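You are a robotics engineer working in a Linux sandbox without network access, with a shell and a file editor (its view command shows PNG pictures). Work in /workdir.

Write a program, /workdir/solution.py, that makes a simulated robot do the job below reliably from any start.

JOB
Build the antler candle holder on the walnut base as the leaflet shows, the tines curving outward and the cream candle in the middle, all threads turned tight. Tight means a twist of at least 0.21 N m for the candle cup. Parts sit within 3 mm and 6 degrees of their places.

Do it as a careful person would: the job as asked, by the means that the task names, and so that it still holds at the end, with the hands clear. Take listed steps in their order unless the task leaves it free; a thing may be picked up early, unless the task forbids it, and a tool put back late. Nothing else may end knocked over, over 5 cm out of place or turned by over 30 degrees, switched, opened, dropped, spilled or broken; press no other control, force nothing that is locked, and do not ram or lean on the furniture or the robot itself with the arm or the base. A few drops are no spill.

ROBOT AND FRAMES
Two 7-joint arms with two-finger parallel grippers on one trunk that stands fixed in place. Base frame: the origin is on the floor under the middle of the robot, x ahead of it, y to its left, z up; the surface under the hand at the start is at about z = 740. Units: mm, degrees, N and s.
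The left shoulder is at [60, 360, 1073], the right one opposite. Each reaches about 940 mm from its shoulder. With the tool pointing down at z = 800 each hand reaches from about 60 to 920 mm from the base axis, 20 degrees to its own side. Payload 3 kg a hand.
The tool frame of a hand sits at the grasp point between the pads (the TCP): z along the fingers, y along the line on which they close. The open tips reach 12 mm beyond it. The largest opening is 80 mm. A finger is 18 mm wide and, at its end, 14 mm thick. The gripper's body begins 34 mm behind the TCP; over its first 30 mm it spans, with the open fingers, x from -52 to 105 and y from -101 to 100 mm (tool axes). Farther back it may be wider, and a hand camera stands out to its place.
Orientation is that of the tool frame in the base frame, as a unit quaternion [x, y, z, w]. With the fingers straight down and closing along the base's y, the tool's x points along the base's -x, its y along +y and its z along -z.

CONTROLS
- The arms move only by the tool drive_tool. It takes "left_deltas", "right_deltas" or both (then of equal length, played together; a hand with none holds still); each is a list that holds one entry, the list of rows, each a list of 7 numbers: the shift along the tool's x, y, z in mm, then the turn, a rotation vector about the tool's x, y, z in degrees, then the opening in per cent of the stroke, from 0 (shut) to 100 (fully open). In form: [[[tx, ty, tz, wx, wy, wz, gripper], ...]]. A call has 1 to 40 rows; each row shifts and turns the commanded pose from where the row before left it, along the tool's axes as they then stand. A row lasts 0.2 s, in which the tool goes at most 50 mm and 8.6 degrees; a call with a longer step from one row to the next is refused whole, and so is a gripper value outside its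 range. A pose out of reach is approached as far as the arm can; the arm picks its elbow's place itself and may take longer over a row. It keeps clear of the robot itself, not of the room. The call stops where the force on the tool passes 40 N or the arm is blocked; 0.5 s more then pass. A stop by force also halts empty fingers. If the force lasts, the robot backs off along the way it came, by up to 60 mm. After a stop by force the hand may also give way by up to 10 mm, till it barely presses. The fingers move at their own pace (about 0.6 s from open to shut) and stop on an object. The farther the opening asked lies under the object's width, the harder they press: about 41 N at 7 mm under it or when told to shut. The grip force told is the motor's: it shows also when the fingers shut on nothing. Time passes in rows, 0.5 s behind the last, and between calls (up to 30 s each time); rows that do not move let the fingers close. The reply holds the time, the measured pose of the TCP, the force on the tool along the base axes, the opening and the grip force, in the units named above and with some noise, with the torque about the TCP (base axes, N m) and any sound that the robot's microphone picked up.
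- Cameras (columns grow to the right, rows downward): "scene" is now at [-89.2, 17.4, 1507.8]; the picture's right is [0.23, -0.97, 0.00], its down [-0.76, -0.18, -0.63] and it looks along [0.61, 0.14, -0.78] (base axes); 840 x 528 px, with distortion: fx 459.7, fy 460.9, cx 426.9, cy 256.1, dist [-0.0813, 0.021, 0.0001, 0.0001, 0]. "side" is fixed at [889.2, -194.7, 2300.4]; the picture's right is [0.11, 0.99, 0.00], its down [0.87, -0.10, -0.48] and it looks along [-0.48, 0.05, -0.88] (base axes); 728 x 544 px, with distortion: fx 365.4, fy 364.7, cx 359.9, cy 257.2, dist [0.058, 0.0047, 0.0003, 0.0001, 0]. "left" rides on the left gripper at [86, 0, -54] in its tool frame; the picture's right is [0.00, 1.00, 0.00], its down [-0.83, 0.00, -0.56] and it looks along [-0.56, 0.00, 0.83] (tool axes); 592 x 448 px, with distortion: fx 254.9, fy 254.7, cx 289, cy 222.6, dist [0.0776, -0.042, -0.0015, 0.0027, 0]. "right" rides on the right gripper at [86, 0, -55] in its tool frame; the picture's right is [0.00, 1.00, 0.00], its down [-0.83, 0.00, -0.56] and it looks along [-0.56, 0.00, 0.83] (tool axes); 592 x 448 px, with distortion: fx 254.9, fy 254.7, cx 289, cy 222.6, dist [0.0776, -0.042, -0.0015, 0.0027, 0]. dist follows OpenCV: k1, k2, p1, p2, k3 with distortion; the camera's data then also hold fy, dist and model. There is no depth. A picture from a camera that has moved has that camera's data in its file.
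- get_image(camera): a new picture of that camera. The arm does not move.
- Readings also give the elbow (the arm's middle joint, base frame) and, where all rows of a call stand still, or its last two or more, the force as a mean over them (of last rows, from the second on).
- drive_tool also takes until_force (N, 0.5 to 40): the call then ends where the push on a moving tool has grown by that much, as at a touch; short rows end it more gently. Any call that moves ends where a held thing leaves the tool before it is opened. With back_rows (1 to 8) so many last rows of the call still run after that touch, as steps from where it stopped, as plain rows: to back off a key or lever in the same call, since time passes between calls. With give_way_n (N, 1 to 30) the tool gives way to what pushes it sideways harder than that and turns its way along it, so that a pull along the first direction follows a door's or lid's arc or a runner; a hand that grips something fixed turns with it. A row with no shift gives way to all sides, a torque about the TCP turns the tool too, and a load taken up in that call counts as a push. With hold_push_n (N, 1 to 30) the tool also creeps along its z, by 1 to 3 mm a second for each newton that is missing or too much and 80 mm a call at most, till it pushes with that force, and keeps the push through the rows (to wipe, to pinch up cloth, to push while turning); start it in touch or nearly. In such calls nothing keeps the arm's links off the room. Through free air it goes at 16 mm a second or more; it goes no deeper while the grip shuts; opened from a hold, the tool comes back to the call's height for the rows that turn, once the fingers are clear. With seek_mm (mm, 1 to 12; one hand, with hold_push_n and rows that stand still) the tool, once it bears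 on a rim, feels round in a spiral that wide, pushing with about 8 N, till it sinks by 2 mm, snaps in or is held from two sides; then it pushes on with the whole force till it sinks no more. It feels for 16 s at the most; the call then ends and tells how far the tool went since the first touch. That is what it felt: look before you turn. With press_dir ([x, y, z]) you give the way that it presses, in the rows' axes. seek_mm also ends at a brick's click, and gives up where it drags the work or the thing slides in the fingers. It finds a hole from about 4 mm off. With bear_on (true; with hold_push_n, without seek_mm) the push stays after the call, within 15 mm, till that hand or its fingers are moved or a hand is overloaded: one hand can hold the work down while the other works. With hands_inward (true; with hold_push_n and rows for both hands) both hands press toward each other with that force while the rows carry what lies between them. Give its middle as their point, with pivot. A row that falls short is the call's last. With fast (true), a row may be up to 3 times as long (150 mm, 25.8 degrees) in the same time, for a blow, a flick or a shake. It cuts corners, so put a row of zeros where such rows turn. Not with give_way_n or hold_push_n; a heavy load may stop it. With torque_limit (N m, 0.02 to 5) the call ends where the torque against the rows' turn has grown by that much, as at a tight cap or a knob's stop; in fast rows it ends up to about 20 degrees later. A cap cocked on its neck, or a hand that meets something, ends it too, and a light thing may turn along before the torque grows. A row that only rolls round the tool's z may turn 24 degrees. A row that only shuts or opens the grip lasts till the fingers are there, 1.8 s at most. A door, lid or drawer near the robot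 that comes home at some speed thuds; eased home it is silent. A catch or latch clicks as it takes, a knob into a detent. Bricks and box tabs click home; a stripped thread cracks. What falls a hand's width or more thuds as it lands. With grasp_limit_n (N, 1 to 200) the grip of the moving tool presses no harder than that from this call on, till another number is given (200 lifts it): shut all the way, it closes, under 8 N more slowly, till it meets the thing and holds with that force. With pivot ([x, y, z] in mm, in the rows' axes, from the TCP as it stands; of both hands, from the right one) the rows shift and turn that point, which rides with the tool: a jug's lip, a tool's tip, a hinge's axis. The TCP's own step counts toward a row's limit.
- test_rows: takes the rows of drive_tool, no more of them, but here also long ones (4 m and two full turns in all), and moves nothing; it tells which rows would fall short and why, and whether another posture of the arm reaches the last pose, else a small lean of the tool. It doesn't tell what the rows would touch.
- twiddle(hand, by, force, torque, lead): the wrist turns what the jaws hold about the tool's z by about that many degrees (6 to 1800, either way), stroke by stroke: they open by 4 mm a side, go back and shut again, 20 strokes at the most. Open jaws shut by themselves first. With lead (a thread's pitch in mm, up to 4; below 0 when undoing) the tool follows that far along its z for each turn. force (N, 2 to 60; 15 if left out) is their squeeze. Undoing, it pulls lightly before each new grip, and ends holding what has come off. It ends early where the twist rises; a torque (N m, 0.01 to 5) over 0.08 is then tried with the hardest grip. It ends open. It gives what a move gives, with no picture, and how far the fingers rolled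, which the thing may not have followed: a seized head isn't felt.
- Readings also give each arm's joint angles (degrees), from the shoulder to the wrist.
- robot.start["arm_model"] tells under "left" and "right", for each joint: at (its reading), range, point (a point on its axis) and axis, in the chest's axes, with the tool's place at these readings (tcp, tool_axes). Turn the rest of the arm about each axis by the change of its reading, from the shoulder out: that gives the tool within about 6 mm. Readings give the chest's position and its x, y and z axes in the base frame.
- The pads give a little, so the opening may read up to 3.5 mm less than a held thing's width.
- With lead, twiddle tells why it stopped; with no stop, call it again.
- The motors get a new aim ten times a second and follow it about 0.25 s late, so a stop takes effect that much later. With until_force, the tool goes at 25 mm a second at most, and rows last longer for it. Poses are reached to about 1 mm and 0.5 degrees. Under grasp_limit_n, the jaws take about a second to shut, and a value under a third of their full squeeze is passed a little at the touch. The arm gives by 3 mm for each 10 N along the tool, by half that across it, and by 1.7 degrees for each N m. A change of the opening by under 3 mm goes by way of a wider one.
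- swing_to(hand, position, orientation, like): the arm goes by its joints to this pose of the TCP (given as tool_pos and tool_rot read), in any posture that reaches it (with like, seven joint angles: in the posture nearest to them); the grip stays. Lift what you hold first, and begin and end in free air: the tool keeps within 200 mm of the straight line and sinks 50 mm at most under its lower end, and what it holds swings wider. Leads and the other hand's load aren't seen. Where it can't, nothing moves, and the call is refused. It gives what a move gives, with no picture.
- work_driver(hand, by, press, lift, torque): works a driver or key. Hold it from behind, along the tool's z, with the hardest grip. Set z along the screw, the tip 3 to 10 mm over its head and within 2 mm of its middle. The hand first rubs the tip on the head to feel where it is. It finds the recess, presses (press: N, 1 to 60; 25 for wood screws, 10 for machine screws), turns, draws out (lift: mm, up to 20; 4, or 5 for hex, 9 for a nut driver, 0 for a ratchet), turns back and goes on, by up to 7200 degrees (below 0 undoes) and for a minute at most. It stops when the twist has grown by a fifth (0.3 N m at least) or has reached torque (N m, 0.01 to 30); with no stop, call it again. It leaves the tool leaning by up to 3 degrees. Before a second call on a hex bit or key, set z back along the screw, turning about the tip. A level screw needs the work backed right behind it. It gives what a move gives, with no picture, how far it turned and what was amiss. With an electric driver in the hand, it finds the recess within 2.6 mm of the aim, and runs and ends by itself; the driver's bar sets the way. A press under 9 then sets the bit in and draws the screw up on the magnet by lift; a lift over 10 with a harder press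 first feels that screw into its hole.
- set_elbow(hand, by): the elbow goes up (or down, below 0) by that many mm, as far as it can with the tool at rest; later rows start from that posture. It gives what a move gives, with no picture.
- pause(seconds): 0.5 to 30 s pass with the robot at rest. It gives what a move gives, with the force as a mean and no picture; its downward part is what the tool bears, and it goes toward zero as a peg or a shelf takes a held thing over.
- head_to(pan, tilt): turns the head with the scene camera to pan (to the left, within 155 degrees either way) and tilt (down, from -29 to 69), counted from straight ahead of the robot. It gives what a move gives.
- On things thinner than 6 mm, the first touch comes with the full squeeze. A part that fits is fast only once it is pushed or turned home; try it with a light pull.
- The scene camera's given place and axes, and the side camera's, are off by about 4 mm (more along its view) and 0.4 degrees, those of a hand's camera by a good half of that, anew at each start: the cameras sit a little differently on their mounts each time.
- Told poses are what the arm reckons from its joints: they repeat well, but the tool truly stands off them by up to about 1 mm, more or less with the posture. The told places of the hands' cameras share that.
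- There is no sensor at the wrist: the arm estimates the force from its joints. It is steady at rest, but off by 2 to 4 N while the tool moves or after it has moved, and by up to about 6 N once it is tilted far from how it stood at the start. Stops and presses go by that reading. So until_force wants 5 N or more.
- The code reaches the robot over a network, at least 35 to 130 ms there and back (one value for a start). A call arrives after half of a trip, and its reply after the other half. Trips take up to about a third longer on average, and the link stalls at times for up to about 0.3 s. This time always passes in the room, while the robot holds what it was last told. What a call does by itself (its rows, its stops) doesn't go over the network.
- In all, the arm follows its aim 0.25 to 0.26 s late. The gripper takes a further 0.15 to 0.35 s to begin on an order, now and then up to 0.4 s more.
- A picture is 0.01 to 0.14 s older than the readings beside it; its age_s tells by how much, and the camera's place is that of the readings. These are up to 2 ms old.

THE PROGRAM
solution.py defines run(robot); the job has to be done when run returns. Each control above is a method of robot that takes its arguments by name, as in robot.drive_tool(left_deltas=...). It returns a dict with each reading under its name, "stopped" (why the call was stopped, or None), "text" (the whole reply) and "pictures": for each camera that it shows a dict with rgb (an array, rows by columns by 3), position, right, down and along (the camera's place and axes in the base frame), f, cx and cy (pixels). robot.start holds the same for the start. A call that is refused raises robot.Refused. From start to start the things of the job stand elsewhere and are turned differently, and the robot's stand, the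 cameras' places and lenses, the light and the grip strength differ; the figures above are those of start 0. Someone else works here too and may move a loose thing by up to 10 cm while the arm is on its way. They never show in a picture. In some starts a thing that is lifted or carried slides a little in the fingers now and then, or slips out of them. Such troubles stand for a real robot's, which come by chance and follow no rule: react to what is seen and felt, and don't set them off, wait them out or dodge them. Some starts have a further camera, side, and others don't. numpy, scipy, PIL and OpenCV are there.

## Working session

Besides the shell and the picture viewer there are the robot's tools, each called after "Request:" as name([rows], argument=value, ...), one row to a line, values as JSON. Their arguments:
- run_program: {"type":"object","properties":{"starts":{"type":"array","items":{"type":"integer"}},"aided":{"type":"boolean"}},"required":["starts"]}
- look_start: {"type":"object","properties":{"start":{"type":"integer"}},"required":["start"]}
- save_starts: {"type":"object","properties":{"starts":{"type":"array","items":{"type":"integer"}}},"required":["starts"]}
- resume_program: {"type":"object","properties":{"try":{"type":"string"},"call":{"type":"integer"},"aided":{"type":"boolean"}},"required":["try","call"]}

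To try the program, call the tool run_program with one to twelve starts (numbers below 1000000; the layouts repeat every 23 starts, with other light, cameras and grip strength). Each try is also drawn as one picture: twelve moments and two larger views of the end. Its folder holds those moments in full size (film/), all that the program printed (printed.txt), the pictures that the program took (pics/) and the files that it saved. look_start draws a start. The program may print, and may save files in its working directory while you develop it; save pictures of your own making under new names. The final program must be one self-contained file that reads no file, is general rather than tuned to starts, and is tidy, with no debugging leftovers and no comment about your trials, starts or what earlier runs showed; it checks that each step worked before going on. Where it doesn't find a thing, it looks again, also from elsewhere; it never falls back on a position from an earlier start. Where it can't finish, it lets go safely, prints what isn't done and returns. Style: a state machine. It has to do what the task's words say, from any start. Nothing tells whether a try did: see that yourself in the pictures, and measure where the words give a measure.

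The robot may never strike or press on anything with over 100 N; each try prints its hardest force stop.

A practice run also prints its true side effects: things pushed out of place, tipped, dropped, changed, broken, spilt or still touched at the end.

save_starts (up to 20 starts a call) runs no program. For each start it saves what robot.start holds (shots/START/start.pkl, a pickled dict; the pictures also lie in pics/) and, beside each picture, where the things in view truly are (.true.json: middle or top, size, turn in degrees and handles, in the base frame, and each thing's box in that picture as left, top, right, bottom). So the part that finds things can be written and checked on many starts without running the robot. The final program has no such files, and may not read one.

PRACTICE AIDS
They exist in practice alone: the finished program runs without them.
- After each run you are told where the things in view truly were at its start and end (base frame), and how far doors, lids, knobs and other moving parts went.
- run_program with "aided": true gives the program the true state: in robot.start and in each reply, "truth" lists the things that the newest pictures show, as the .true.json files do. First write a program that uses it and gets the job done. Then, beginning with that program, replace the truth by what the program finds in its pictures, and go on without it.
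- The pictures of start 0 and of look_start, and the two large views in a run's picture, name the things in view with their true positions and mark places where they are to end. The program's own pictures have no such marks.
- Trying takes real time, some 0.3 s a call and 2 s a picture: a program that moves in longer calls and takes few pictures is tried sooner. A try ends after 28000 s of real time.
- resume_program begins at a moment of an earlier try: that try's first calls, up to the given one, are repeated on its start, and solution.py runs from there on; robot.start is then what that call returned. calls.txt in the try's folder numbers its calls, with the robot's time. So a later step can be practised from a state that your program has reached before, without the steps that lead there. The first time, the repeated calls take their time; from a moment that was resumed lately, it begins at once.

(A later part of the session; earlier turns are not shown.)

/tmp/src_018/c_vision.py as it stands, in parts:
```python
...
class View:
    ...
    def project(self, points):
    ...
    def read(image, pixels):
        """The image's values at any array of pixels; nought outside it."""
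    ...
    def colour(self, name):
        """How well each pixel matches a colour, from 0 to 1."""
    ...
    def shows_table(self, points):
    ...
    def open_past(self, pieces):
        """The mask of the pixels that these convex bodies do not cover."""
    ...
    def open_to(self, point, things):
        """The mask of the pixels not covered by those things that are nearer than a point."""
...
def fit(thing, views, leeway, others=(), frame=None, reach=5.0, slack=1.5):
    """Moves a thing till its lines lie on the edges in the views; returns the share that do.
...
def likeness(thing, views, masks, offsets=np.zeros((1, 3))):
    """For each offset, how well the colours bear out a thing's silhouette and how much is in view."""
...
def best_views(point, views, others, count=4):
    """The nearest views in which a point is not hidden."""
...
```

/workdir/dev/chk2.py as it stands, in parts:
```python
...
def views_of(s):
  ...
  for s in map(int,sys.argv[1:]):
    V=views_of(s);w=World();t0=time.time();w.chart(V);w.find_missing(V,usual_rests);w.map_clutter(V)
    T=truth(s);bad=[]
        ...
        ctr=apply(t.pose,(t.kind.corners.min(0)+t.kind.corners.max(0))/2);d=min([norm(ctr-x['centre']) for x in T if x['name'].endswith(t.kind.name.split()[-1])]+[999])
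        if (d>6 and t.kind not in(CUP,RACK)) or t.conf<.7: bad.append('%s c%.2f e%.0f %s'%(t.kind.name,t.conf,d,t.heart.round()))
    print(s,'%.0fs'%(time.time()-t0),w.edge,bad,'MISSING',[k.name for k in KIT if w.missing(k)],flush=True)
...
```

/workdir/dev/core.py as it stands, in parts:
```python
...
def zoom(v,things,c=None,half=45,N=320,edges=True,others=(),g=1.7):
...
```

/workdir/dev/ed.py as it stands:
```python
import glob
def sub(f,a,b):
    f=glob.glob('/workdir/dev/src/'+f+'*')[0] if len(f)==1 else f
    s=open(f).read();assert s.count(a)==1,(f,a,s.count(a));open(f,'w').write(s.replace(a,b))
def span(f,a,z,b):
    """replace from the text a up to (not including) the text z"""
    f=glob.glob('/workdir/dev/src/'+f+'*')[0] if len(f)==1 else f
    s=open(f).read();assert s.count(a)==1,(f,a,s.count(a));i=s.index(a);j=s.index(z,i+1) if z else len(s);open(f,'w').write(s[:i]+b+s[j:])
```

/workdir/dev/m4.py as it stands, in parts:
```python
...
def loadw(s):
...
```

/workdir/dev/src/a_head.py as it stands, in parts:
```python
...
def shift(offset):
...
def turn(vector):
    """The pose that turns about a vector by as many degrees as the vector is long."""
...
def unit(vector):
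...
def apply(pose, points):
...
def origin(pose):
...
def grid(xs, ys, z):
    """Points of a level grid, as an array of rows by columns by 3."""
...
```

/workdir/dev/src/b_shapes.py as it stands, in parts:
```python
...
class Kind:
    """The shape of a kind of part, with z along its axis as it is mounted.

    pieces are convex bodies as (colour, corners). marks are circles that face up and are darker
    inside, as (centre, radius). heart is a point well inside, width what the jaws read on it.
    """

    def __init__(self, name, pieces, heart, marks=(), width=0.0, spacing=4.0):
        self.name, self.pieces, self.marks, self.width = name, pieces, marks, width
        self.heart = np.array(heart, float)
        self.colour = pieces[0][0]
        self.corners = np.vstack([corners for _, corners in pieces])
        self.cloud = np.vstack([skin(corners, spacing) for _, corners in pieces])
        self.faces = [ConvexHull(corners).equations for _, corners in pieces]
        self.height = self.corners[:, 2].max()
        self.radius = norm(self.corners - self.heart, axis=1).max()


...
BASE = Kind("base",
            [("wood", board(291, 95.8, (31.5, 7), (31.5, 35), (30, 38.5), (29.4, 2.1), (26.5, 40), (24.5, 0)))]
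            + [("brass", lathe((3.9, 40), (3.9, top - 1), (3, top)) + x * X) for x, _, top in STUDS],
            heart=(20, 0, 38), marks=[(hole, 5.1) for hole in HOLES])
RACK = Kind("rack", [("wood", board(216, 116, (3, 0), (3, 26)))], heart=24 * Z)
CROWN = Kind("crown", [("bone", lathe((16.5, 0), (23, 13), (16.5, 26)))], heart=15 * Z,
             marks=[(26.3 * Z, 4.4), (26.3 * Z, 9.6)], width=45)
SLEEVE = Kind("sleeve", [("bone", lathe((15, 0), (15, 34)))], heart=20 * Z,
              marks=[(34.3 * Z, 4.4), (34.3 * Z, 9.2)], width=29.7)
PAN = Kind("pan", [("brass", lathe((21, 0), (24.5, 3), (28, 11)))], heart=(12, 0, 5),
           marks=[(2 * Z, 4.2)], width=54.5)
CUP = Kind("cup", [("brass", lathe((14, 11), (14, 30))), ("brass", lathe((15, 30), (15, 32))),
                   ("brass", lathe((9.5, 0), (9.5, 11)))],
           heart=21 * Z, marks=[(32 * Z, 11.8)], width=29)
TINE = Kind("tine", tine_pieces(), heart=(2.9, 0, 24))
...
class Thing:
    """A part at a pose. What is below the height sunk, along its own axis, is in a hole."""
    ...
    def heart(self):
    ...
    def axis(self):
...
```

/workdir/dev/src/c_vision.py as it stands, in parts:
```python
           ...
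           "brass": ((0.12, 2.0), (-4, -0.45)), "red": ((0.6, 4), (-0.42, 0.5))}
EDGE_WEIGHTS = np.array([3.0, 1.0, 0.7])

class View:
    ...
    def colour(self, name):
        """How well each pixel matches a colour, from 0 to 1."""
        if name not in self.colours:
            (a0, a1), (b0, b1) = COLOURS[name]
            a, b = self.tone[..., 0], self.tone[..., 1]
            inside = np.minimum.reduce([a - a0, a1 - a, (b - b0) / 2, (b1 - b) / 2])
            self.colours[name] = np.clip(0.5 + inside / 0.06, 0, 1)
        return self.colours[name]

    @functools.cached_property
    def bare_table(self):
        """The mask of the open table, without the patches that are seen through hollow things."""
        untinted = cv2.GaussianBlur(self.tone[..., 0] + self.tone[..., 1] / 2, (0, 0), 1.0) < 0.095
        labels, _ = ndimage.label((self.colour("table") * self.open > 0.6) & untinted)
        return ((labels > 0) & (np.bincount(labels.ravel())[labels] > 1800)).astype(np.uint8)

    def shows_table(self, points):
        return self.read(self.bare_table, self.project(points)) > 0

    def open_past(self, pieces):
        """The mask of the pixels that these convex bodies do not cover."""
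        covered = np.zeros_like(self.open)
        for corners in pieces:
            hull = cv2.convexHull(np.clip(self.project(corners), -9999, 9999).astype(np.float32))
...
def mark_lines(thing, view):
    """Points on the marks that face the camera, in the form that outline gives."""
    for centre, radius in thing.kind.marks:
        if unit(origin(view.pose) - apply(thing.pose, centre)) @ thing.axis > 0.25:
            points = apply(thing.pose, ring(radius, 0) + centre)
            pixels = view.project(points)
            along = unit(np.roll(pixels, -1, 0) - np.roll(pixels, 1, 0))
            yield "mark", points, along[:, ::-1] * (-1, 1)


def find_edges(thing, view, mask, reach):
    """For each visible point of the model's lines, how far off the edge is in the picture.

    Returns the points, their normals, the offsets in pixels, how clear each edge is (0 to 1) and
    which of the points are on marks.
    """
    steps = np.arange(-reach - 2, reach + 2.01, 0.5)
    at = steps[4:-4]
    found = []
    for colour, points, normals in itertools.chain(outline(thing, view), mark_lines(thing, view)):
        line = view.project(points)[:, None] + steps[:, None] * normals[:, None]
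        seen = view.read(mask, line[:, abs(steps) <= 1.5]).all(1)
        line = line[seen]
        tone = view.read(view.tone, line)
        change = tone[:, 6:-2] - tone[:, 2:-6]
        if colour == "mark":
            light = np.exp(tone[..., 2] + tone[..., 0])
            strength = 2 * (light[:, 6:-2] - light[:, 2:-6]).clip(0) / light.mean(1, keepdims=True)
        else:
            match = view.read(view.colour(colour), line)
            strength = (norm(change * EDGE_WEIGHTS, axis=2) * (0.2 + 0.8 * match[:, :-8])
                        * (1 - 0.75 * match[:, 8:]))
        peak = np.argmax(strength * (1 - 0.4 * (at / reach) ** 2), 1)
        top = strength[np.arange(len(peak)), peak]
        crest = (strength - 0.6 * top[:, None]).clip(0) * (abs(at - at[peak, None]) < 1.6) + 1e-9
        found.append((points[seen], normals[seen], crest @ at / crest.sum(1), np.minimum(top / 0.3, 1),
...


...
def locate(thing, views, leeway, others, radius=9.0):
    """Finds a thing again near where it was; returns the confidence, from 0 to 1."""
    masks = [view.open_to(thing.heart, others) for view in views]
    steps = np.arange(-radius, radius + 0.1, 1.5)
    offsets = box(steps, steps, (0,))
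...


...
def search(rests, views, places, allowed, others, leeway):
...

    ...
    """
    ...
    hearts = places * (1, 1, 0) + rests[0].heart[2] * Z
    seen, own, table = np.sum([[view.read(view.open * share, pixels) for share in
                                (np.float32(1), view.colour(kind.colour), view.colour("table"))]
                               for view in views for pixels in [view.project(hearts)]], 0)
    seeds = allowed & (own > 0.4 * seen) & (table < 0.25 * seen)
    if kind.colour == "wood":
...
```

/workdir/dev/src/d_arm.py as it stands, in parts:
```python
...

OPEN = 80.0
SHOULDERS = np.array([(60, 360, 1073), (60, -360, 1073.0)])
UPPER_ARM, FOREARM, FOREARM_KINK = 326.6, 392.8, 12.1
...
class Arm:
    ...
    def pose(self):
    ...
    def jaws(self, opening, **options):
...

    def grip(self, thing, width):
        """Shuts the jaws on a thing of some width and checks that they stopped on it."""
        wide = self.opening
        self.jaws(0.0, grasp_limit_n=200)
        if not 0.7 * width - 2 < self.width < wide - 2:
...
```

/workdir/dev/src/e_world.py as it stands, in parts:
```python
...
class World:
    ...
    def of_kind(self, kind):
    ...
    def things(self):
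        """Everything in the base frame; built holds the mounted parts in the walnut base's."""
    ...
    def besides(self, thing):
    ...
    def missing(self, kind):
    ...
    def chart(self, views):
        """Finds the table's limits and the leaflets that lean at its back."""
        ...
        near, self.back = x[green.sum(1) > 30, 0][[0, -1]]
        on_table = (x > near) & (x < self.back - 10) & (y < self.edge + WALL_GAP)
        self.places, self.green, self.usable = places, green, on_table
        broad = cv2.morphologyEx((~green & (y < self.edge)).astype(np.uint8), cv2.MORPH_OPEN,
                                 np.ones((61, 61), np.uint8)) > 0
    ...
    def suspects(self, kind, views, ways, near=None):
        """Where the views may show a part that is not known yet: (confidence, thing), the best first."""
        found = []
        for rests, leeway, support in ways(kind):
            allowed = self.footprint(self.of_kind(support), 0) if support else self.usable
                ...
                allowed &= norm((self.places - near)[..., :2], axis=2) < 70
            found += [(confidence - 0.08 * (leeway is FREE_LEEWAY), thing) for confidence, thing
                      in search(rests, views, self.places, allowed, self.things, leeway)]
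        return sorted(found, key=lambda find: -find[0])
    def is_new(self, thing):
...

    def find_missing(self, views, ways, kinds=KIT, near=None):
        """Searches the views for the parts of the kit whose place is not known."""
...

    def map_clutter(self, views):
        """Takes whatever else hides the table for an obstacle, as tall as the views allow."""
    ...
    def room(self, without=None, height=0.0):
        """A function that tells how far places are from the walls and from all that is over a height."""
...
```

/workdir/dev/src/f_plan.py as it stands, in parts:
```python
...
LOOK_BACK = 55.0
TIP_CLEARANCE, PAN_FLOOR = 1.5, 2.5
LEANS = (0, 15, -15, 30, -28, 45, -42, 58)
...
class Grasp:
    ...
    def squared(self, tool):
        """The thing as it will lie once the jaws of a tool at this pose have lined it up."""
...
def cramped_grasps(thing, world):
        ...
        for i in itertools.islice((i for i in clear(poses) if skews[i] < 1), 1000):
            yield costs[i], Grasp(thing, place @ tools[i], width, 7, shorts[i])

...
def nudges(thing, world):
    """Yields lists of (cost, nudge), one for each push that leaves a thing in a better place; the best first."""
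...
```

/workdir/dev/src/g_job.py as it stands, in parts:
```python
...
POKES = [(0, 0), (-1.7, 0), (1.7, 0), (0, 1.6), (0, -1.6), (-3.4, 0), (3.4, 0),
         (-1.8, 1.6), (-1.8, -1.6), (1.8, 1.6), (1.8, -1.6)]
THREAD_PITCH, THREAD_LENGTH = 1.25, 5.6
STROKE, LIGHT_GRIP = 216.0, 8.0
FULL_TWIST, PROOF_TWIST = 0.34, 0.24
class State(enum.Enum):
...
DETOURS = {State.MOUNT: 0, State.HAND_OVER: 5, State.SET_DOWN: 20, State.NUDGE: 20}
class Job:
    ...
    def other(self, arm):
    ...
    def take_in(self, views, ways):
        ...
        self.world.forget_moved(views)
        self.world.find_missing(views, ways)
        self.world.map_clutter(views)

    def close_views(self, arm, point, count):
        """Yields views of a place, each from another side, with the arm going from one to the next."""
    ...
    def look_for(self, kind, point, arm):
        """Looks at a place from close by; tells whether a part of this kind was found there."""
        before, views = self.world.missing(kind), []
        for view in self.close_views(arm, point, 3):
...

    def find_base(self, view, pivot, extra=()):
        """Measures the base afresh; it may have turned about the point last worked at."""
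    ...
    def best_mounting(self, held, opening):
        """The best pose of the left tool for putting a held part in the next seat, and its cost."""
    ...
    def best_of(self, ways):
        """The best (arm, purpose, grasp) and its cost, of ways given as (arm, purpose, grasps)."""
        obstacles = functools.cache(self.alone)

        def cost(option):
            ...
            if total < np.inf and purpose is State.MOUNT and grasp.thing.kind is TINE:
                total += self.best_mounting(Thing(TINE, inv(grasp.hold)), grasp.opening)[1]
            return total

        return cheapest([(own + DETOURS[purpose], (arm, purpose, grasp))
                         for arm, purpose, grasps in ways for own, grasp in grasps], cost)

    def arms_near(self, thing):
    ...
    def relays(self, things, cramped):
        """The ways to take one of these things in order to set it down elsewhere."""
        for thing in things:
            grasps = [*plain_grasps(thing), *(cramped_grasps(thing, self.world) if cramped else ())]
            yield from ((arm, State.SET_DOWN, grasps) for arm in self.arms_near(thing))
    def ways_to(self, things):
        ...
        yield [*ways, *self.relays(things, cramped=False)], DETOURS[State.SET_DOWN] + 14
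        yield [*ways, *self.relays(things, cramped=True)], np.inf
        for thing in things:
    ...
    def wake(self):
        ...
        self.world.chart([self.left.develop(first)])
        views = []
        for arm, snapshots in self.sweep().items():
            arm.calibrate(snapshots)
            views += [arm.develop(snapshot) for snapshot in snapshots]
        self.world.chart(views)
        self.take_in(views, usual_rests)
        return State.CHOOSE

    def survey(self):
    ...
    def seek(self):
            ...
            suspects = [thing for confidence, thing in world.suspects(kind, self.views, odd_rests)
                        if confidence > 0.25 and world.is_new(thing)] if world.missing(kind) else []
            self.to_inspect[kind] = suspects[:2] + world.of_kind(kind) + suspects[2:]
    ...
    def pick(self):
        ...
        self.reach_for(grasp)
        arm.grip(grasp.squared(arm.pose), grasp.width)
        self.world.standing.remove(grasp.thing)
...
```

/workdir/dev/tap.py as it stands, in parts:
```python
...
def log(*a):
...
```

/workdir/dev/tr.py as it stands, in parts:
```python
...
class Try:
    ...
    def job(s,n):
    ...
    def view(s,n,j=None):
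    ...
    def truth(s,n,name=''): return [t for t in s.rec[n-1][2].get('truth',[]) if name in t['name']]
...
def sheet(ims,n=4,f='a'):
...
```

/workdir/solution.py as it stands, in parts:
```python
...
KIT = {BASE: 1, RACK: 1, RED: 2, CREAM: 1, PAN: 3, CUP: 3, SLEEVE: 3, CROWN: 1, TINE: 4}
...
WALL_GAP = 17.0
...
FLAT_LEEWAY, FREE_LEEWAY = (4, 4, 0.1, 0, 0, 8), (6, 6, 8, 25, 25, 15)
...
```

```bash
cd /workdir; python - <<'E'
import sys;sys.path.insert(0,'dev')
from ed import *
sub('c',"        tone = view.read(view.tone, line)\n","        tone = view.read(view.tone, line).clip((-np.inf, DEEPEST_YELLOW, -np.inf))\n")
sub('c',"EDGE_WEIGHTS = np.array([3.0, 1.0, 0.7])","EDGE_WEIGHTS, DEEPEST_YELLOW = np.array([3.0, 1.0, 0.7]), -0.75")
E
cat > dev/q8.py <<'E'
from tr import *
C=[]
for name in('018_start30','018_start26','018_start27','018_start33','018_start39','018_start45'):
    T=Try(name);L=open(T.f+'/log.txt').read().split('\n');m=0
    for i,l in enumerate(L):
        if 'locate pan' in l and m<4:
            k=int(L[i-1].split()[0]);j=T.job(k);p=np.array(l.split('[')[1].split(']')[0].split(),float);c=min((x['centre'] for x in T.truth(k,'pan')),key=lambda c:norm(c-p));C.append((T.view(k,j),c));m+=1
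print(len(C))
for r in(3.6,3.9,4.2,4.5):
    for z in(1,2,3,4):
        PAN.marks=[(z*Z,r)];o=[]
        for v,c in C:
            p=Thing(PAN,shift((*c[:2],740)));o.append((fit(p,[v],FLAT_LEEWAY),norm(origin(p.pose)[:2]-c[:2])))
        print(r,z,np.percentile(o,[10,50,90],axis=0).T.ravel())
E
python dev/q8.py
```

```text
22
3.6 1 [0.49 0.66 0.74 0.54 1.21 1.67]
3.6 2 [0.62 0.7  0.74 0.53 1.22 1.65]
3.6 3 [0.66 0.7  0.78 0.57 1.26 1.65]
3.6 4 [0.7  0.74 0.78 0.58 1.19 1.84]
3.9 1 [0.45 0.66 0.78 0.54 1.21 1.67]
3.9 2 [0.66 0.78 0.82 0.53 1.2  1.68]
3.9 3 [0.78 0.84 0.94 0.53 1.22 1.68]
3.9 4 [0.76 0.85 0.93 0.56 1.14 1.81]
4.2 1 [0.41 0.53 0.87 0.54 1.21 1.66]
4.2 2 [0.57 0.87 0.97 0.53 1.18 1.68]
4.2 3 [0.86 0.95 0.99 0.49 1.1  1.65]
4.2 4 [0.85 0.94 0.99 0.51 1.08 1.8 ]
4.5 1 [0.41 0.49 0.93 0.55 1.21 1.66]
4.5 2 [0.53 0.88 1.   0.53 1.18 1.68]
4.5 3 [0.83 0.94 1.   0.47 1.07 1.69]
4.5 4 [0.77 0.94 0.99 0.47 1.08 1.81]
```

```bash
cd /workdir; cat runs/018_start25/printed.txt | head; grep -n -B12 -A8 "grasp_lim.*stop" runs/018_start25/log.txt | cut -c1-230 | head -50; grep -c "grasp_lim.*stop" runs/01[678]*/log.txt | grep -v ":0"
```

```text
call 57 MOUNT: the sleeve slipped out of the fingers
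call 82 PICK: the sleeve slipped out of the fingers
call 83 SURVEY: stopped (left hand): the held thing left the tool; the commanded pose is now the measured one
call 508 MOUNT: the tine does not find its seat
call 513 SET_DOWN: the tine slipped out of the fingers
call 698 SET_DOWN: the tine slipped out of the fingers
Not done: tine, red candle, red candle, cream candle
real 3232
925-    best tine #0 0.63 moved [-0.5  0.3  0.1] turn [-0.  -0.   2.7]
926-== choose left 4 tine call 687 real 2549
927-    chose tine [478.3 497.8 748. ] left SET_DOWN lean 31 open 46
928-== pick left 4 tine call 687 real 2552
929-688 l dri 4 t 1231.5 p [517.5 147.4 903.6] F [ 2  2 -1] Tz 0.05 w 26.5 0 q 18 13 5 126 9 54 -154 ey 307
930-689 l swi 0 t 1234.5 p [454.5 468.  904.1] F [ 2  2 -1] Tz -0.02 w 26.5 0 q -11 -5 2 155 -57 36 -58 ey 367
931-690 l dri 6 t 1236.2 p [455.1 468.  808.4] F [2 2 1] Tz -0.06 w 26.5 0 q -12 13 0 149 -76 31 -37 ey 390
932-691 l dri 1 t 1237.4 p [455.  468.  808.5] F [2 2 1] Tz -0.03 w 46.4 0 q -12 13 0 149 -76 31 -37 ey 390
933-692 pic left
934-    locate tine 0.76 at [477.5 495.8 748. ] moved [-0.8 -2.   0. ] turn [ 0.  -0.   0.7]
935-693 l dri 4 t 1238.8 p [454.2 467.7 797.9] F [1 1 0] Tz -0.24 w 46.4 0 q -11 15 0 148 -78 31 -34 ey 391
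936-694 l dri 9 until_for=9.0 t 1241.2 p [454.2 474.7 755.3] F [1 2 3] Tz -0.14 w 46.2 0 q -11 23 -2 144 -87 29 -26 ey 400
937:695 l dri 1 grasp_lim=200 t 1242.2 p [454.6 474.  755.2] F [2 2 0] Tz -0.18 w 16.2 4 q -11 23 -2 144 -87 29 -25 ey 400 stopped in row 1 (left hand): the force on the tool passed its limit at 40 N (the readings are from after t
938-696 l dri 5 t 1243.8 p [454.1 464.3 809.9] F [ 0  2 -1] Tz -0.3 w 9.7 31 q -11 12 0 150 -76 31 -36 ey 388
939-== set_down left 4 tine call 696 real 2574
940-697 l dri 5 t 1247.9 p [453.7 464.9 869.1] F [ 2  1 -1] Tz -0.23 w 9.7 32 q -11 1 2 154 -64 34 -49 ey 375
941-698 l swi 0 t 1248.8 p [456.5 463.7 869.6] F [ 3  2 -1] Tz -0.22 w 0.0 21 q -11 1 2 153 -64 34 -49 ey 375 heard: thud stopped (left hand): the held thing left the tool; the commanded pose is now the measured one
942-!! Setback('the tine slipped out of the fingers')
943-== recover left 4 tine call 698 real 2584
944-== choose left 4 tine call 698 real 2584
945-== survey left 4 tine call 698 real 2584
runs/016_start10/log.txt:1
runs/016_start5/log.txt:1
runs/018_start25/log.txt:1
```

```bash
cd /workdir; grep -h -B3 -A2 "grasp_lim.*stop" runs/016_start10/log.txt runs/016_start5/log.txt | cut -c1-200; sed -n '/^500 /,/^514 /p' runs/018_start25/log.txt | cut -c1-150 | tail -22;  grep -n -B14 "^4[67][0-9] l dri.*until_for=6" runs/018_start25/log.txt | head -30 | cut -c1-150
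```

```text
235 l dri 9 t 419.1 p [623.1 265.4 839.8] F [-2  3 -1] Tz -0.07 w 29.3 9 q 6 25 3 123 -2 32 -155 ey 332
236 l dri 1 t 420.3 p [623.4 265.  840.1] F [-1  1  1] Tz -0.09 w 40.3 0 q 7 25 3 123 -2 32 -154 ey 332
237 l dri 9 t 422.7 p [622.8 265.6 839.7] F [1 1 0] Tz -0.02 w 40.3 0 q 46 30 -36 122 30 36 40 ey 236
238 l dri 1 grasp_lim=8.0 t 425.6 p [623.1 265.1 839.9] F [0 1 0] Tz 0.01 w 30.0 7 q 48 31 -37 122 31 36 39 ey 233 stopped in row 1 (left hand): the held thing left the tool; the commanded pose is now
239 l dri 9 t 428.1 p [622.7 265.2 839.1] F [-1  2 -1] Tz -0.08 w 29.3 9 q 7 25 2 123 -2 32 -155 ey 330
240 l dri 1 t 429.6 p [623.6 265.3 838.9] F [ 0  2 -1] Tz -0.01 w 40.3 0 q 7 25 2 123 -2 32 -155 ey 330
--
    locate tine 0.85 at [552.8 118.4 748. ] moved [-0.6  1.5  0. ] turn [-0.  -0.   0.2]
359 l dri 4 t 638.5 p [544.9 101.2 798.1] F [-2  0  0] Tz -0.01 w 40.1 0 q 33 28 -3 126 -53 29 -61 ey 242
360 l dri 9 until_for=9.0 t 641.0 p [549.  105.5 755.2] F [0 0 2] Tz -0.14 w 40.1 0 q 34 34 -5 123 -57 25 -56 ey 228
361 l dri 1 grasp_lim=200 t 642.1 p [549.  105.6 755.2] F [-1 -1  0] Tz -0.05 w 16.8 21 q 34 34 -5 123 -56 25 -57 ey 229 stopped in row 1 (left hand): the force on the tool passed its limit at 40 N (t
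362 l dri 5 t 643.7 p [544.2  99.6 809.8] F [-1 -1  0] Tz 0.12 w 16.8 21 q 32 26 -2 127 -51 30 -62 ey 248
== set_down left 7 tine call 362 real 1432
500 l dri 18 until_for=6.0 t 886.8 p [516.6  47.1 849.8] F [1 2 2] Tz 0.15 w 11.9 32 q 26 26 6 117 10 50 -147 ey 260 stopped in row 5 (left hand): the
501 l dri 2 t 887.8 p [516.2  47.2 853.1] F [0 2 0] Tz -0.12 w 11.9 31 q 26 25 6 117 10 50 -147 ey 261
502 l dri 4 t 889.1 p [520.6  44.  853.5] F [1 1 0] Tz -0.07 w 11.9 31 q 26 26 6 116 10 51 -147 ey 259
503 l dri 18 until_for=6.0 t 890.5 p [520.9  43.8 849.5] F [1 1 0] Tz -0.15 w 11.9 30 q 26 26 6 116 10 50 -147 ey 259 stopped in row 4 (left hand): th
504 l dri 2 t 891.5 p [520.6  44.2 853. ] F [1 0 0] Tz -0.05 w 11.9 31 q 26 26 6 116 10 51 -147 ey 260
505 l dri 2 t 892.4 p [519.3  46.9 852.6] F [1 1 0] Tz 0.04 w 11.9 31 q 26 26 6 116 10 51 -147 ey 261
506 l dri 2 t 893.4 p [520.2  48.1 854. ] F [1 1 0] Tz -0.17 w 11.9 31 q 26 26 6 116 10 51 -147 ey 261
507 l dri 18 until_for=6.0 t 895.3 p [521.3  47.7 849.1] F [1 1 0] Tz 0.09 w 11.9 31 q 25 26 6 116 10 50 -147 ey 260 stopped in row 7 (left hand): the
508 l dri 2 t 896.2 p [519.7  47.7 852.5] F [1 2 0] Tz 0.11 w 11.9 31 q 25 26 6 116 10 51 -147 ey 261
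!! Setback('the tine does not find its seat')
== recover left 7 tine call 508 real 2010
509 l dri 4 t 897.6 p [520.6  48.  898.3] F [1 1 0] Tz -0.02 w 11.9 30 q 25 21 7 116 10 56 -146 ey 272
== set_down left 7 tine call 509 real 2013
510 l dri 4 t 900.0 p [520.1  47.7 928. ] F [2 0 0] Tz -0.19 w 11.9 31 q 24 18 7 115 10 59 -146 ey 278
511 l swi 0 t 906.1 p [699.6  83.6 927.5] F [ 0 -1  1] Tz 0.14 w 11.9 32 q 10 35 2 99 74 61 53 ey 312
512 l dri 5 t 907.7 p [699.5  83.2 852.8] F [ 1 -1  2] Tz 0.25 w 11.9 31 q 10 43 3 96 76 59 48 ey 308
513 l dri 21 until_for=6.0 t 910.8 p [699.5  82.8 808. ] F [1 0 2] Tz 0.15 w 0.0 24 q 9 49 4 93 77 58 44 ey 306 stopped in row 13 (left hand): the hel
!! Setback('the tine slipped out of the fingers')
== recover left 7 tine call 513 real 2035
514 l dri 4 t 912.1 p [699.5  82.6 853.5] F [ 0 -1  1] Tz 0.15 w 0.0 24 q 9 43 4 96 76 58 48 ey 309
641-462 l dri 8 until_for=9.0 t 833.8 p [633.9  75.5 893.4] F [0 0 2] Tz 0.17 w 27.0 0 q 16 26 5 117 86 39 -56 ey 294
642-463 l dri 1 grasp_lim=200 t 835.0 p [633.6  76.2 893.7] F [0 1 2] Tz 0.21 w 11.9 31 q 16 26 5 117 86 39 -56 ey 295
643-464 r dri 1 t 836.3 p [640.3  40.5 870. ] F [0 1 0] Tz 0.23 w 39.7 0 q 21 38 10 101 65 37 -115 ey -254
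644-465 r dri 5 t 837.9 p [639.7  -9.9 919.7] F [0 2 1] Tz 0.05 w 39.7 0 q 18 29 8 107 62 42 -114 ey -281
645-== mount left 7 tine call 465 real 1888
646-466 r swi 0 t 841.1 p [ 310.1 -519.8 1019.8] F [-1  2  0] Tz 0.09 w 39.7 0 q -26 -45 -7 166 -6 59 -28 ey -296
647-467 r dri 5 t 842.7 p [ 390.  -519.5 1020.1] F [0 2 2] Tz -0.03 w 39.7 0 q -22 -29 -4 155 -2 54 -24 ey -336
648-468 l dri 5 t 845.2 p [633.4  75.9 953.2] F [ 1 -1  1] Tz -0.11 w 11.9 31 q 16 19 4 119 81 40 -48 ey 303
649-469 l swi 0 t 849.0 p [518.1  46.6 953.7] F [1 1 0] Tz -0.03 w 11.9 31 q 26 16 6 114 10 63 -145 ey 281
650-470 l dri 5 t 850.5 p [518.5  46.5 872.7] F [1 1 1] Tz 0.14 w 11.9 31 q 26 23 6 116 10 53 -146 ey 265
651-471 pic left
652-    best tine #0 0.52 moved [-0.5 -0.1 -0.8] turn [-0.2 -0.   0. ]
653-    fit base 0.87 at [469.  109.  777.9] moved [ 0.4 -0.6 -0.1] turn [-0.  -0.  -0.2]
654-472 l dri 4 t 852.2 p [518.6  45.2 853. ] F [1 1 0] Tz 0.13 w 11.9 31 q 28 26 4 116 11 51 -148 ey 257
655:473 l dri 18 until_for=6.0 t 853.9 p [518.5  45.4 850.2] F [1 0 1] Tz -0.05 w 11.9 30 q 28 26 5 116 11 50 -148 ey 256 stopped in row 6 (left hand)
656-474 l dri 2 t 854.8 p [518.2  45.2 853.9] F [1 0 0] Tz -0.16 w 11.9 31 q 27 25 5 116 11 51 -148 ey 257
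657-475 l dri 2 t 855.8 p [516.8  45.  852.6] F [1 0 0] Tz -0.12 w 11.9 31 q 28 25 5 117 11 50 -148 ey 257
658:476 l dri 18 until_for=6.0 t 857.4 p [517.5  45.7 850.1] F [1 1 0] Tz -0.13 w 11.9 31 q 27 26 5 117 11 50 -148 ey 257 stopped in row 5 (left hand)
```

```bash
cd /workdir; python - <<'E'
import sys;sys.path.insert(0,'dev')
from ed import *
# marks with a side
sub('b',"""marks are circles that face up and are darker
    inside, as (centre, radius). heart is a point well inside, width what the jaws read on it.""","""marks are circles that are darker inside, as
    (centre, radius, 1 if it faces up or -1). heart is a point well inside, width what the jaws
    read on it.""")
sub('b',"[(hole, 5.1) for","[(hole, 5.1, 1) for")
sub('b',"[(26.3 * Z, 4.4), (26.3 * Z, 9.6)]","[(26.3 * Z, 4.4, 1), (26.3 * Z, 9.6, 1)]")
sub('b',"[(34.3 * Z, 4.4), (34.3 * Z, 9.2)]","[(34.3 * Z, 4.4, 1), (34.3 * Z, 9.2, 1)]")
sub('b',"[(2 * Z, 4.2)]","[(3.3 * Z, 4.3, 1), (0 * Z, 4.3, -1)]")
sub('b',"[(32 * Z, 11.8)]","[(32 * Z, 11.8, 1)]")
sub('c',"""    for centre, radius in thing.kind.marks:
        if unit(origin(view.pose) - apply(thing.pose, centre)) @ thing.axis > 0.25:""","""    for centre, radius, side in thing.kind.marks:
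        if side * unit(origin(view.pose) - apply(thing.pose, centre)) @ thing.axis > 0.25:""")
sub('c',"along[:, ::-1] * (-1, 1)","along[:, ::-1] * (-side, side)")
span('c',"    seen, own, table = np.sum(","    seeds = allowed",'''    seen = own = table = 0
    for view in views:
        pixels = view.project(hearts)
        match = view.open * view.colour(kind.colour)
        unexplained = view.open_past([piece for other in others for piece in other.pieces])
        seen += view.read(np.maximum(match, unexplained), pixels)
        own += view.read(match, pixels)
        table += view.read(view.open * view.colour("table"), pixels)
''')
sub('c','''    """Finds a thing again near where it was; returns the confidence, from 0 to 1."""
    masks = [view.open_to(thing.heart, others) for view in views]
''','''    """Finds a thing again near where it was; returns the confidence, a half if it is hidden."""
    masks = [view.open_to(thing.heart, others) for view in views]
    if likeness(thing, views, masks)[1][0] < 0.3:
        return 0.5
''')
sub('e','''            found += [(confidence - 0.08 * (leeway is FREE_LEEWAY), thing) for confidence, thing
                      in search''','''            unlikely = 0.08 * (leeway is FREE_LEEWAY or rests[0].axis[2] < -0.9)
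            found += [(confidence - unlikely, thing) for confidence, thing
                      in search''')
sub('g',"(1.8, 1.6), (1.8, -1.6)]","(1.8, 1.6), (1.8, -1.6), (-5.1, 0), (5.1, 0), (0, 3.2), (0, -3.2)]")
sub('d','''    def grip(self, thing, width):
        """Shuts the jaws on a thing of some width and checks that they stopped on it."""
        wide = self.opening
''','''    def grip(self, thing, width, gently=False):
        """Shuts the jaws on a thing of some width and checks that they stopped on it."""
        wide = self.opening
        if gently:
            self.jaws(0.0, grasp_limit_n=LIGHT_GRIP - 1)
''')
sub('d',"OPEN = 80.0\n","OPEN, LIGHT_GRIP = 80.0, 8.0\n")
sub('g',"STROKE, LIGHT_GRIP = 216.0, 8.0","STROKE = 216.0")
sub('g',"arm.grip(grasp.squared(arm.pose), grasp.width)","arm.grip(grasp.squared(arm.pose), grasp.width, gently=grasp.play == TIGHT_PLAY)")
sub('f',"TIP_CLEARANCE, PAN_FLOOR = 1.5, 2.5","TIP_CLEARANCE, TIGHT_PLAY, PAN_FLOOR = 1.5, 7.0, 3.0")
sub('f',"width, 7, shorts[i])","width, TIGHT_PLAY, shorts[i])")
sub('g','''        obstacles = functools.cache(self.alone)
''','''        obstacles, room = functools.cache(self.alone), functools.cache(self.world.room)
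''')
sub('g','''                total += self.best_mounting(Thing(TINE, inv(grasp.hold)), grasp.opening)[1]
''','''                total += self.best_mounting(Thing(TINE, inv(grasp.hold)), grasp.opening)[1]
            if total < np.inf and purpose is State.SET_DOWN and grasp.play == TIGHT_PLAY:
                before, after = (room(grasp.thing)(t.cloud).min() for t in (grasp.thing, grasp.squared(grasp.pose)))
                total += max(0, min(before, 0) - after)
''')
span('g',"        yield [*ways, *self.relays(things, cramped=True)], np.inf","        for thing in things:\n            neighbours",'''        ways += self.relays(things, cramped=True)
        yield ways, DETOURS[State.SET_DOWN] + 20
        for thing in things:
            for push in nudges(thing, self.world):
                yield [(arm, State.NUDGE, push) for arm in self.arms_near(thing)], np.inf
        yield ways, np.inf
''')
sub('dev/chk2.py'," or t.conf<.7: bad.append('%s c%.2f e%.0f %s'%(t.kind.name,t.conf,d",": bad.append('%s e%.0f %s'%(t.kind.name,d")
sub('dev/chk2.py',"w.chart(V);","w.chart(V);w.edge=543.3+50*round((w.edge-543)/50);")
E
(python dev/chk2.py 0 1 2 3 4 5 6 7 8 9 10 > /tmp/ha.txt 2>&1 &) ; python dev/chk2.py 11 12 13 14 15 16 17 18 19 20 21 2>&1; sleep 10; cat /tmp/ha.txt
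```

```text
11 29s 643.3 [] MISSING []
12 23s 543.3 [] MISSING ['tine']
13 28s 543.3 [] MISSING []
14 25s 543.3 [] MISSING []
15 23s 543.3 [] MISSING ['tine']
16 24s 543.3 [] MISSING []
17 22s 593.3 [] MISSING ['red candle']
18 22s 543.3 ['tine e9 [594. 508. 748.]'] MISSING []
19 27s 743.3 [] MISSING ['red candle']
20 24s 543.3 ['tine e8 [470. 328. 748.]'] MISSING []
21 24s 643.3 [] MISSING ['tine']
0 28s 543.3 [] MISSING []
1 21s 543.3 [] MISSING ['red candle', 'tine']
2 25s 543.3 [] MISSING []
3 24s 543.3 [] MISSING []
4 28s 543.3 [] MISSING []
5 22s 543.3 [] MISSING []
6 22s 593.3 [] MISSING []
7 22s 593.3 [] MISSING ['red candle']
8 26s 543.3 [] MISSING ['red candle']
9 22s 543.3 [] MISSING ['tine']
10 25s 593.3 [] MISSING []
```

```bash
cd /workdir; python - <<'E'
import sys;sys.path.insert(0,'dev')
from ed import *
sub('c','''    seen = own = table = 0
''','''    taller = [piece for other in others for piece in other.pieces if piece[:, 2].max() > hearts[0, 0, 2]]
    seen = own = table = 0
''')
sub('c','''        unexplained = view.open_past([piece for other in others for piece in other.pieces])
        seen += view.read(np.maximum(match, unexplained), pixels)''','''        seen += view.read(np.maximum(match, view.open_past(taller)), pixels)''')
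span('e',"    def find_missing(","    def map_clutter(",'''    def find_missing(self, kind, views, ways, near=None):
        """Searches the views for those parts of a kind whose place is not known; tells whether it found any."""
        before = self.missing(kind)
        for confidence, thing in self.suspects(kind, views, ways, near):
            if confidence > 0.62 and self.missing(kind) and self.is_new(thing):
                if kind is BASE:
                    thing.pose = thing.pose @ turn(180 * (thing.pose[:3, 0] @ self.lengthwise < 0) * Z)
                    self.lengthwise = thing.pose[:3, 0]
                self.standing.append(thing)
        if self.missing(kind) < before:
            self.find_missing(kind, views, ways, near)
        return self.missing(kind) < before

''')
sub('e',"for rests, leeway, support in ways(kind):","for rests, leeway, support in ways(kind) if self.missing(kind) else ():")
sub('g',"        self.world.find_missing(views, ways)\n","        for kind in KIT:\n            self.world.find_missing(kind, views, ways)\n")
span('g',"        before, views = self.world.missing(kind), []","    def find_base(",'''        views = []
        for view in self.close_views(arm, point, 3):
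            views.append(view)
            if self.world.find_missing(kind, views, fallen_rests if len(views) < 3 else odd_rests, point):
                return True
        return False

''')
sub('g',"world.is_new(thing)] if world.missing(kind) else []","world.is_new(thing)]")
sub('dev/chk2.py',"w.find_missing(V,usual_rests);","[w.find_missing(k,V,usual_rests) for k in KIT];")
E
(python dev/chk2.py 1 7 8 9 > /tmp/ha.txt 2>&1 &) ; python dev/chk2.py 12 15 17 19 2>&1; sleep 10; cat /tmp/ha.txt
```

```text
12 32s 543.3 [] MISSING ['tine']
15 22s 543.3 ['tine e144 [576. 354. 790.]'] MISSING []
17 21s 593.3 [] MISSING []
19 17s 743.3 [] MISSING []
1 21s 543.3 [] MISSING []
7 21s 593.3 [] MISSING []
8 21s 543.3 [] MISSING []
9 19s 543.3 [] MISSING ['tine']
```

```bash
cd /workdir; cat > dev/q9.py <<'E'
from hard import *
ims=[]
for s in map(int,sys.argv[1:]):
    w=loadw(s);V=views_of(s);TT=[np.array(x['centre']) for x in truth(s) if 'tine' in x['name']];err=lambda t:min(norm(apply(t.pose,C)-c) for c in TT)
    w.standing=[t for t in w.standing if t.kind is not TINE or err(t)<12];miss=[c for c in TT if all(norm(apply(t.pose,C)-c)>12 for t in w.of_kind(TINE))]
    S=[(c,t) for c,t in w.suspects(TINE,V,usual_rests) if w.is_new(t)]
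    print(s,len(TT),miss,[('%.2f'%c,t.heart.round().tolist(),round(err(t))) for c,t in S[:6]])
    for c,T in [(m,[]) for m in miss[:1]]+[(t.heart,[t]) for _,t in S[:1]]:
        for v in (best_views(c,V,w.things)*3)[:3]: ims.append(zoom(v,T,c,70,N=260,edges=False,others=w.things))
sheet(ims,6)
E
python dev/q9.py 9 12 15
```

```text
9 4 [array([698., 439., 793.])] [('0.54', [928.0, 547.0, 748.0], 203), ('0.51', [654.0, 353.0, 790.0], 94), ('0.45', [917.0, 550.0, 749.0], 194), ('0.45', [923.0, 551.0, 748.0], 200), ('0.42', [897.0, 546.0, 748.0], 186), ('0.40', [509.0, 548.0, 749.0], 136)]
12 4 [array([727., 525., 746.])] [('0.59', [670.0, 353.0, 790.0], 96), ('0.55', [656.0, 352.0, 790.0], 98), ('0.52', [682.0, 353.0, 790.0], 100), ('0.46', [656.0, 352.0, 790.0], 101), ('0.44', [898.0, 547.0, 749.0], 179), ('0.42', [307.0, 548.0, 748.0], 248)]
15 4 [array([777., 471., 746.])] [('0.63', [576.0, 354.0, 790.0], 144), ('0.60', [577.0, 354.0, 790.0], 143), ('0.60', [670.0, 353.0, 790.0], 142), ('0.59', [673.0, 353.0, 790.0], 140), ('0.55', [665.0, 353.0, 790.0], 134), ('0.50', [992.0, 553.0, 748.0], 224)]
```

View /workdir/v/a.png

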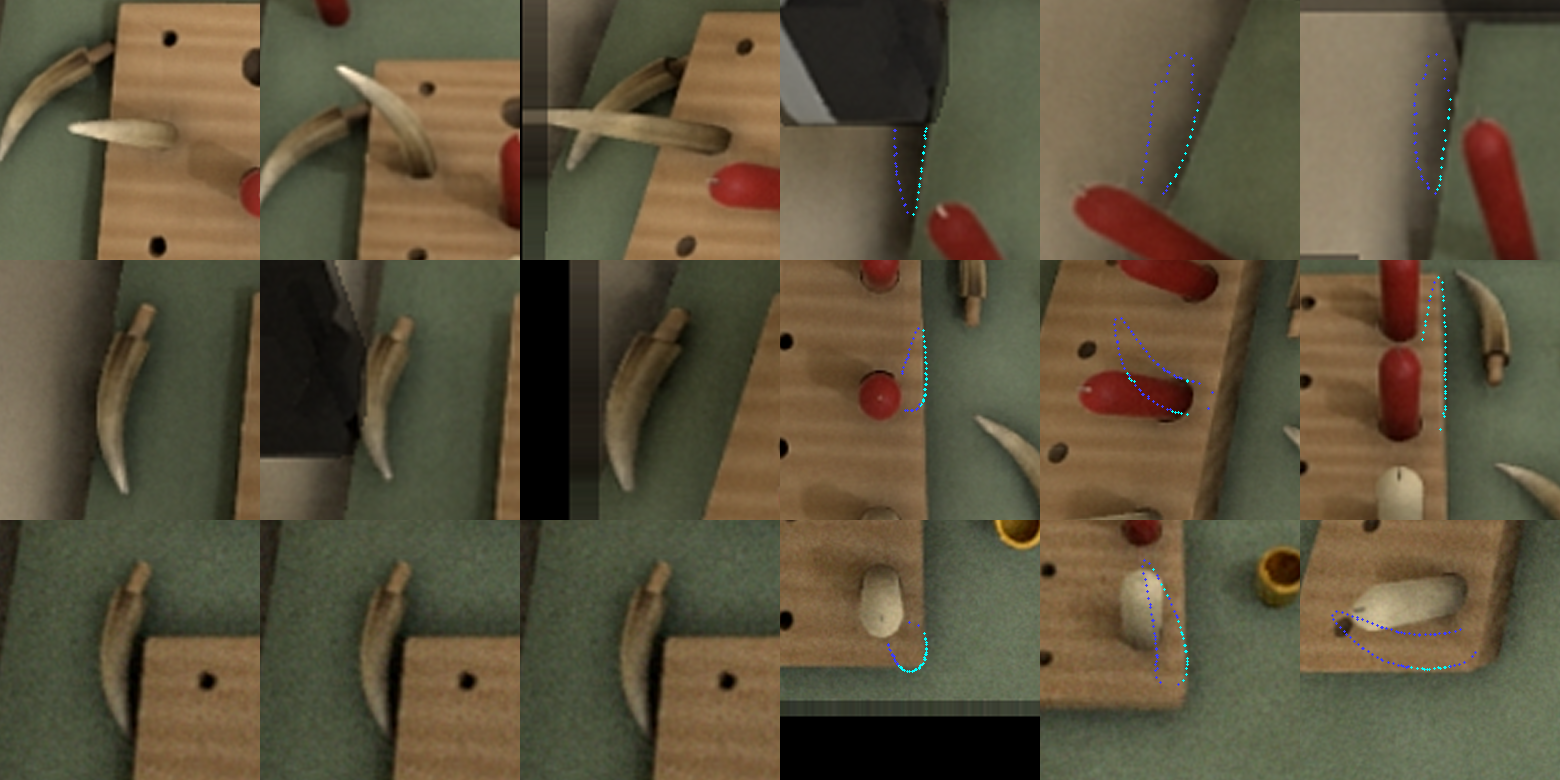

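```bash
cd /workdir; cat > dev/q10.py <<'E'
from hard import *
ims=[]
for s in(0,3,5,8,9,11,12,14,15,18,19,20):
    w=loadw(s);V=views_of(s);im=np.zeros((260,260,3));o=[]
    def add(P,ch):
        Hh=np.histogram2d(-P[:,1],P[:,0],65,[(-.2,.6),(0,.5)])[0];im[...,ch]+=cv2.resize((Hh/Hh.max())**.6*255,(260,260),interpolation=0);o.append(np.percentile(P[:,0],[5,50,95]))
    for kind,ch in((RACK,0),(TINE,1)):
        add(np.vstack([v.tone[(cv2.erode((v.open-v.open_past(t.pieces)),np.ones((5,5),np.uint8))&v.open_past([p for x in w.besides(t) for p in x.pieces]))>0] for t in w.of_kind(kind) for v in best_views(t.heart,V,w.besides(t))]),ch)
    add(np.vstack([v.read(v.tone,px)[v.read(v.open,px)>0] for v in V for px in[v.project(grid(np.arange(400,900,3.),w.edge+np.arange(4,30,2.),740.))]]),2)
    for a in(.1,.2,.3,.4): im[:8,int(a*520)]=255
    ims.append(cv2.putText(np.uint8(im),str(s),(5,250),0,.6,(255,255,255)));print(s,*o)
sheet(ims,6)
E
python dev/q10.py
```

```text
0 [0.24 0.32 0.37] [0.08 0.22 0.31] [0.14 0.17 0.21]
3 [0.23 0.32 0.36] [0.1  0.22 0.32] [0.14 0.17 0.2 ]
5 [0.23 0.31 0.35] [0.11 0.21 0.3 ] [0.14 0.16 0.19]
8 [0.23 0.32 0.35] [0.1  0.21 0.31] [0.14 0.17 0.2 ]
9 [0.22 0.31 0.35] [0.1  0.21 0.31] [0.14 0.17 0.2 ]
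11 [0.23 0.31 0.36] [0.09 0.2  0.31] [0.13 0.16 0.19]
12 [0.24 0.32 0.36] [0.11 0.22 0.31] [0.14 0.17 0.21]
14 [0.25 0.32 0.36] [0.07 0.22 0.32] [0.1  0.17 0.57]
15 [0.25 0.32 0.36] [0.11 0.21 0.31] [0.13 0.17 0.21]
18 [0.25 0.32 0.36] [0.12 0.23 0.33] [0.14 0.17 0.21]
19 [0.23 0.31 0.34] [0.1  0.21 0.3 ] [0.13 0.15 0.17]
20 [0.24 0.32 0.36] [0.08 0.21 0.3 ] [0.13 0.16 0.2 ]
```

View /workdir/v/a.png

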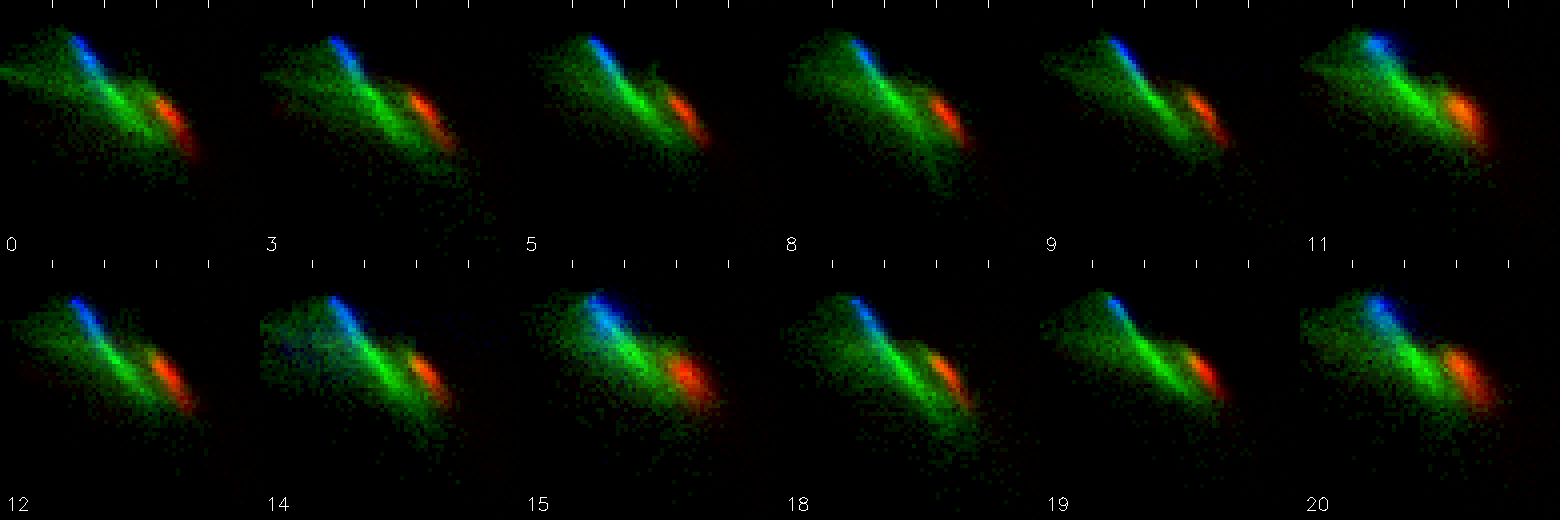

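```bash
cd /workdir; python - <<'E'
import sys;sys.path.insert(0,'dev')
from ed import *
span('c',"            self.colours[name] = np.clip(0.5","    def shows_table(",'''            self.colours[name] = np.clip(0.5 + inside / 0.06, 0, 1)
            if name == "bone":
                self.colours[name][self.expanse(a > 0.25, *RACK_TINT)] = 0
        return self.colours[name]

    def expanse(self, mask, least_tint, most_tint):
        """The large connected areas within a mask that have a certain tint."""
        tint = cv2.GaussianBlur(self.tone[..., 0] + self.tone[..., 1] / 2, (0, 0), 1.0)
        labels, _ = ndimage.label(mask & (tint > least_tint) & (tint < most_tint))
        return (labels > 0) & (np.bincount(labels.ravel())[labels] > 1800)

    @functools.cached_property
    def bare_table(self):
        """The mask of the open table, without the patches that are seen through hollow things."""
        return self.expanse(self.colour("table") * self.open > 0.6, *TABLE_TINT).astype(np.uint8)

''')
sub('c',"EDGE_WEIGHTS, DEEPEST","TABLE_TINT, RACK_TINT = (-1, 0.095), (0.218, 0.31)\nEDGE_WEIGHTS, DEEPEST")
sub('e',"(y < self.edge + WALL_GAP)","(y < self.edge)")
E
(python dev/chk2.py 0 1 2 3 4 5 6 7 8 9 10 > /tmp/ha.txt 2>&1 &) ; python dev/chk2.py 11 12 13 14 15 16 17 18 19 20 21 2>&1; sleep 10; cat /tmp/ha.txt
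```

```text
11 19s 643.3 [] MISSING []
12 17s 543.3 [] MISSING []
13 23s 543.3 [] MISSING []
14 21s 543.3 [] MISSING []
15 21s 543.3 [] MISSING []
16 23s 543.3 [] MISSING []
17 20s 593.3 [] MISSING []
18 15s 543.3 [] MISSING []
19 23s 743.3 [] MISSING []
20 16s 543.3 ['tine e8 [470. 328. 748.]'] MISSING []
21 31s 643.3 [] MISSING ['tine']
0 18s 543.3 [] MISSING []
1 13s 543.3 [] MISSING []
2 21s 543.3 [] MISSING []
3 20s 543.3 [] MISSING []
4 26s 543.3 [] MISSING []
5 26s 543.3 [] MISSING []
6 18s 593.3 [] MISSING []
7 16s 593.3 [] MISSING []
8 18s 543.3 [] MISSING []
9 23s 543.3 [] MISSING ['tine']
10 19s 593.3 [] MISSING []
```

```bash
cd /workdir; python dev/q9.py 9 21
```

```text
9 4 [array([698., 439., 793.])] [('0.61', [696.0, 430.0, 790.0], 2), ('0.61', [696.0, 429.0, 790.0], 2), ('0.61', [696.0, 430.0, 790.0], 2), ('0.53', [697.0, 429.0, 790.0], 3), ('0.39', [697.0, 435.0, 790.0], 13), ('0.35', [697.0, 431.0, 790.0], 17)]
21 4 [array([735., 653., 746.])] [('0.39', [744.0, -543.0, 748.0], 972), ('0.38', [727.0, -549.0, 748.0], 970), ('0.37', [725.0, -547.0, 748.0], 970), ('0.37', [725.0, -549.0, 748.0], 984), ('0.36', [725.0, -549.0, 749.0], 977), ('0.36', [725.0, -549.0, 748.0], 974)]
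```

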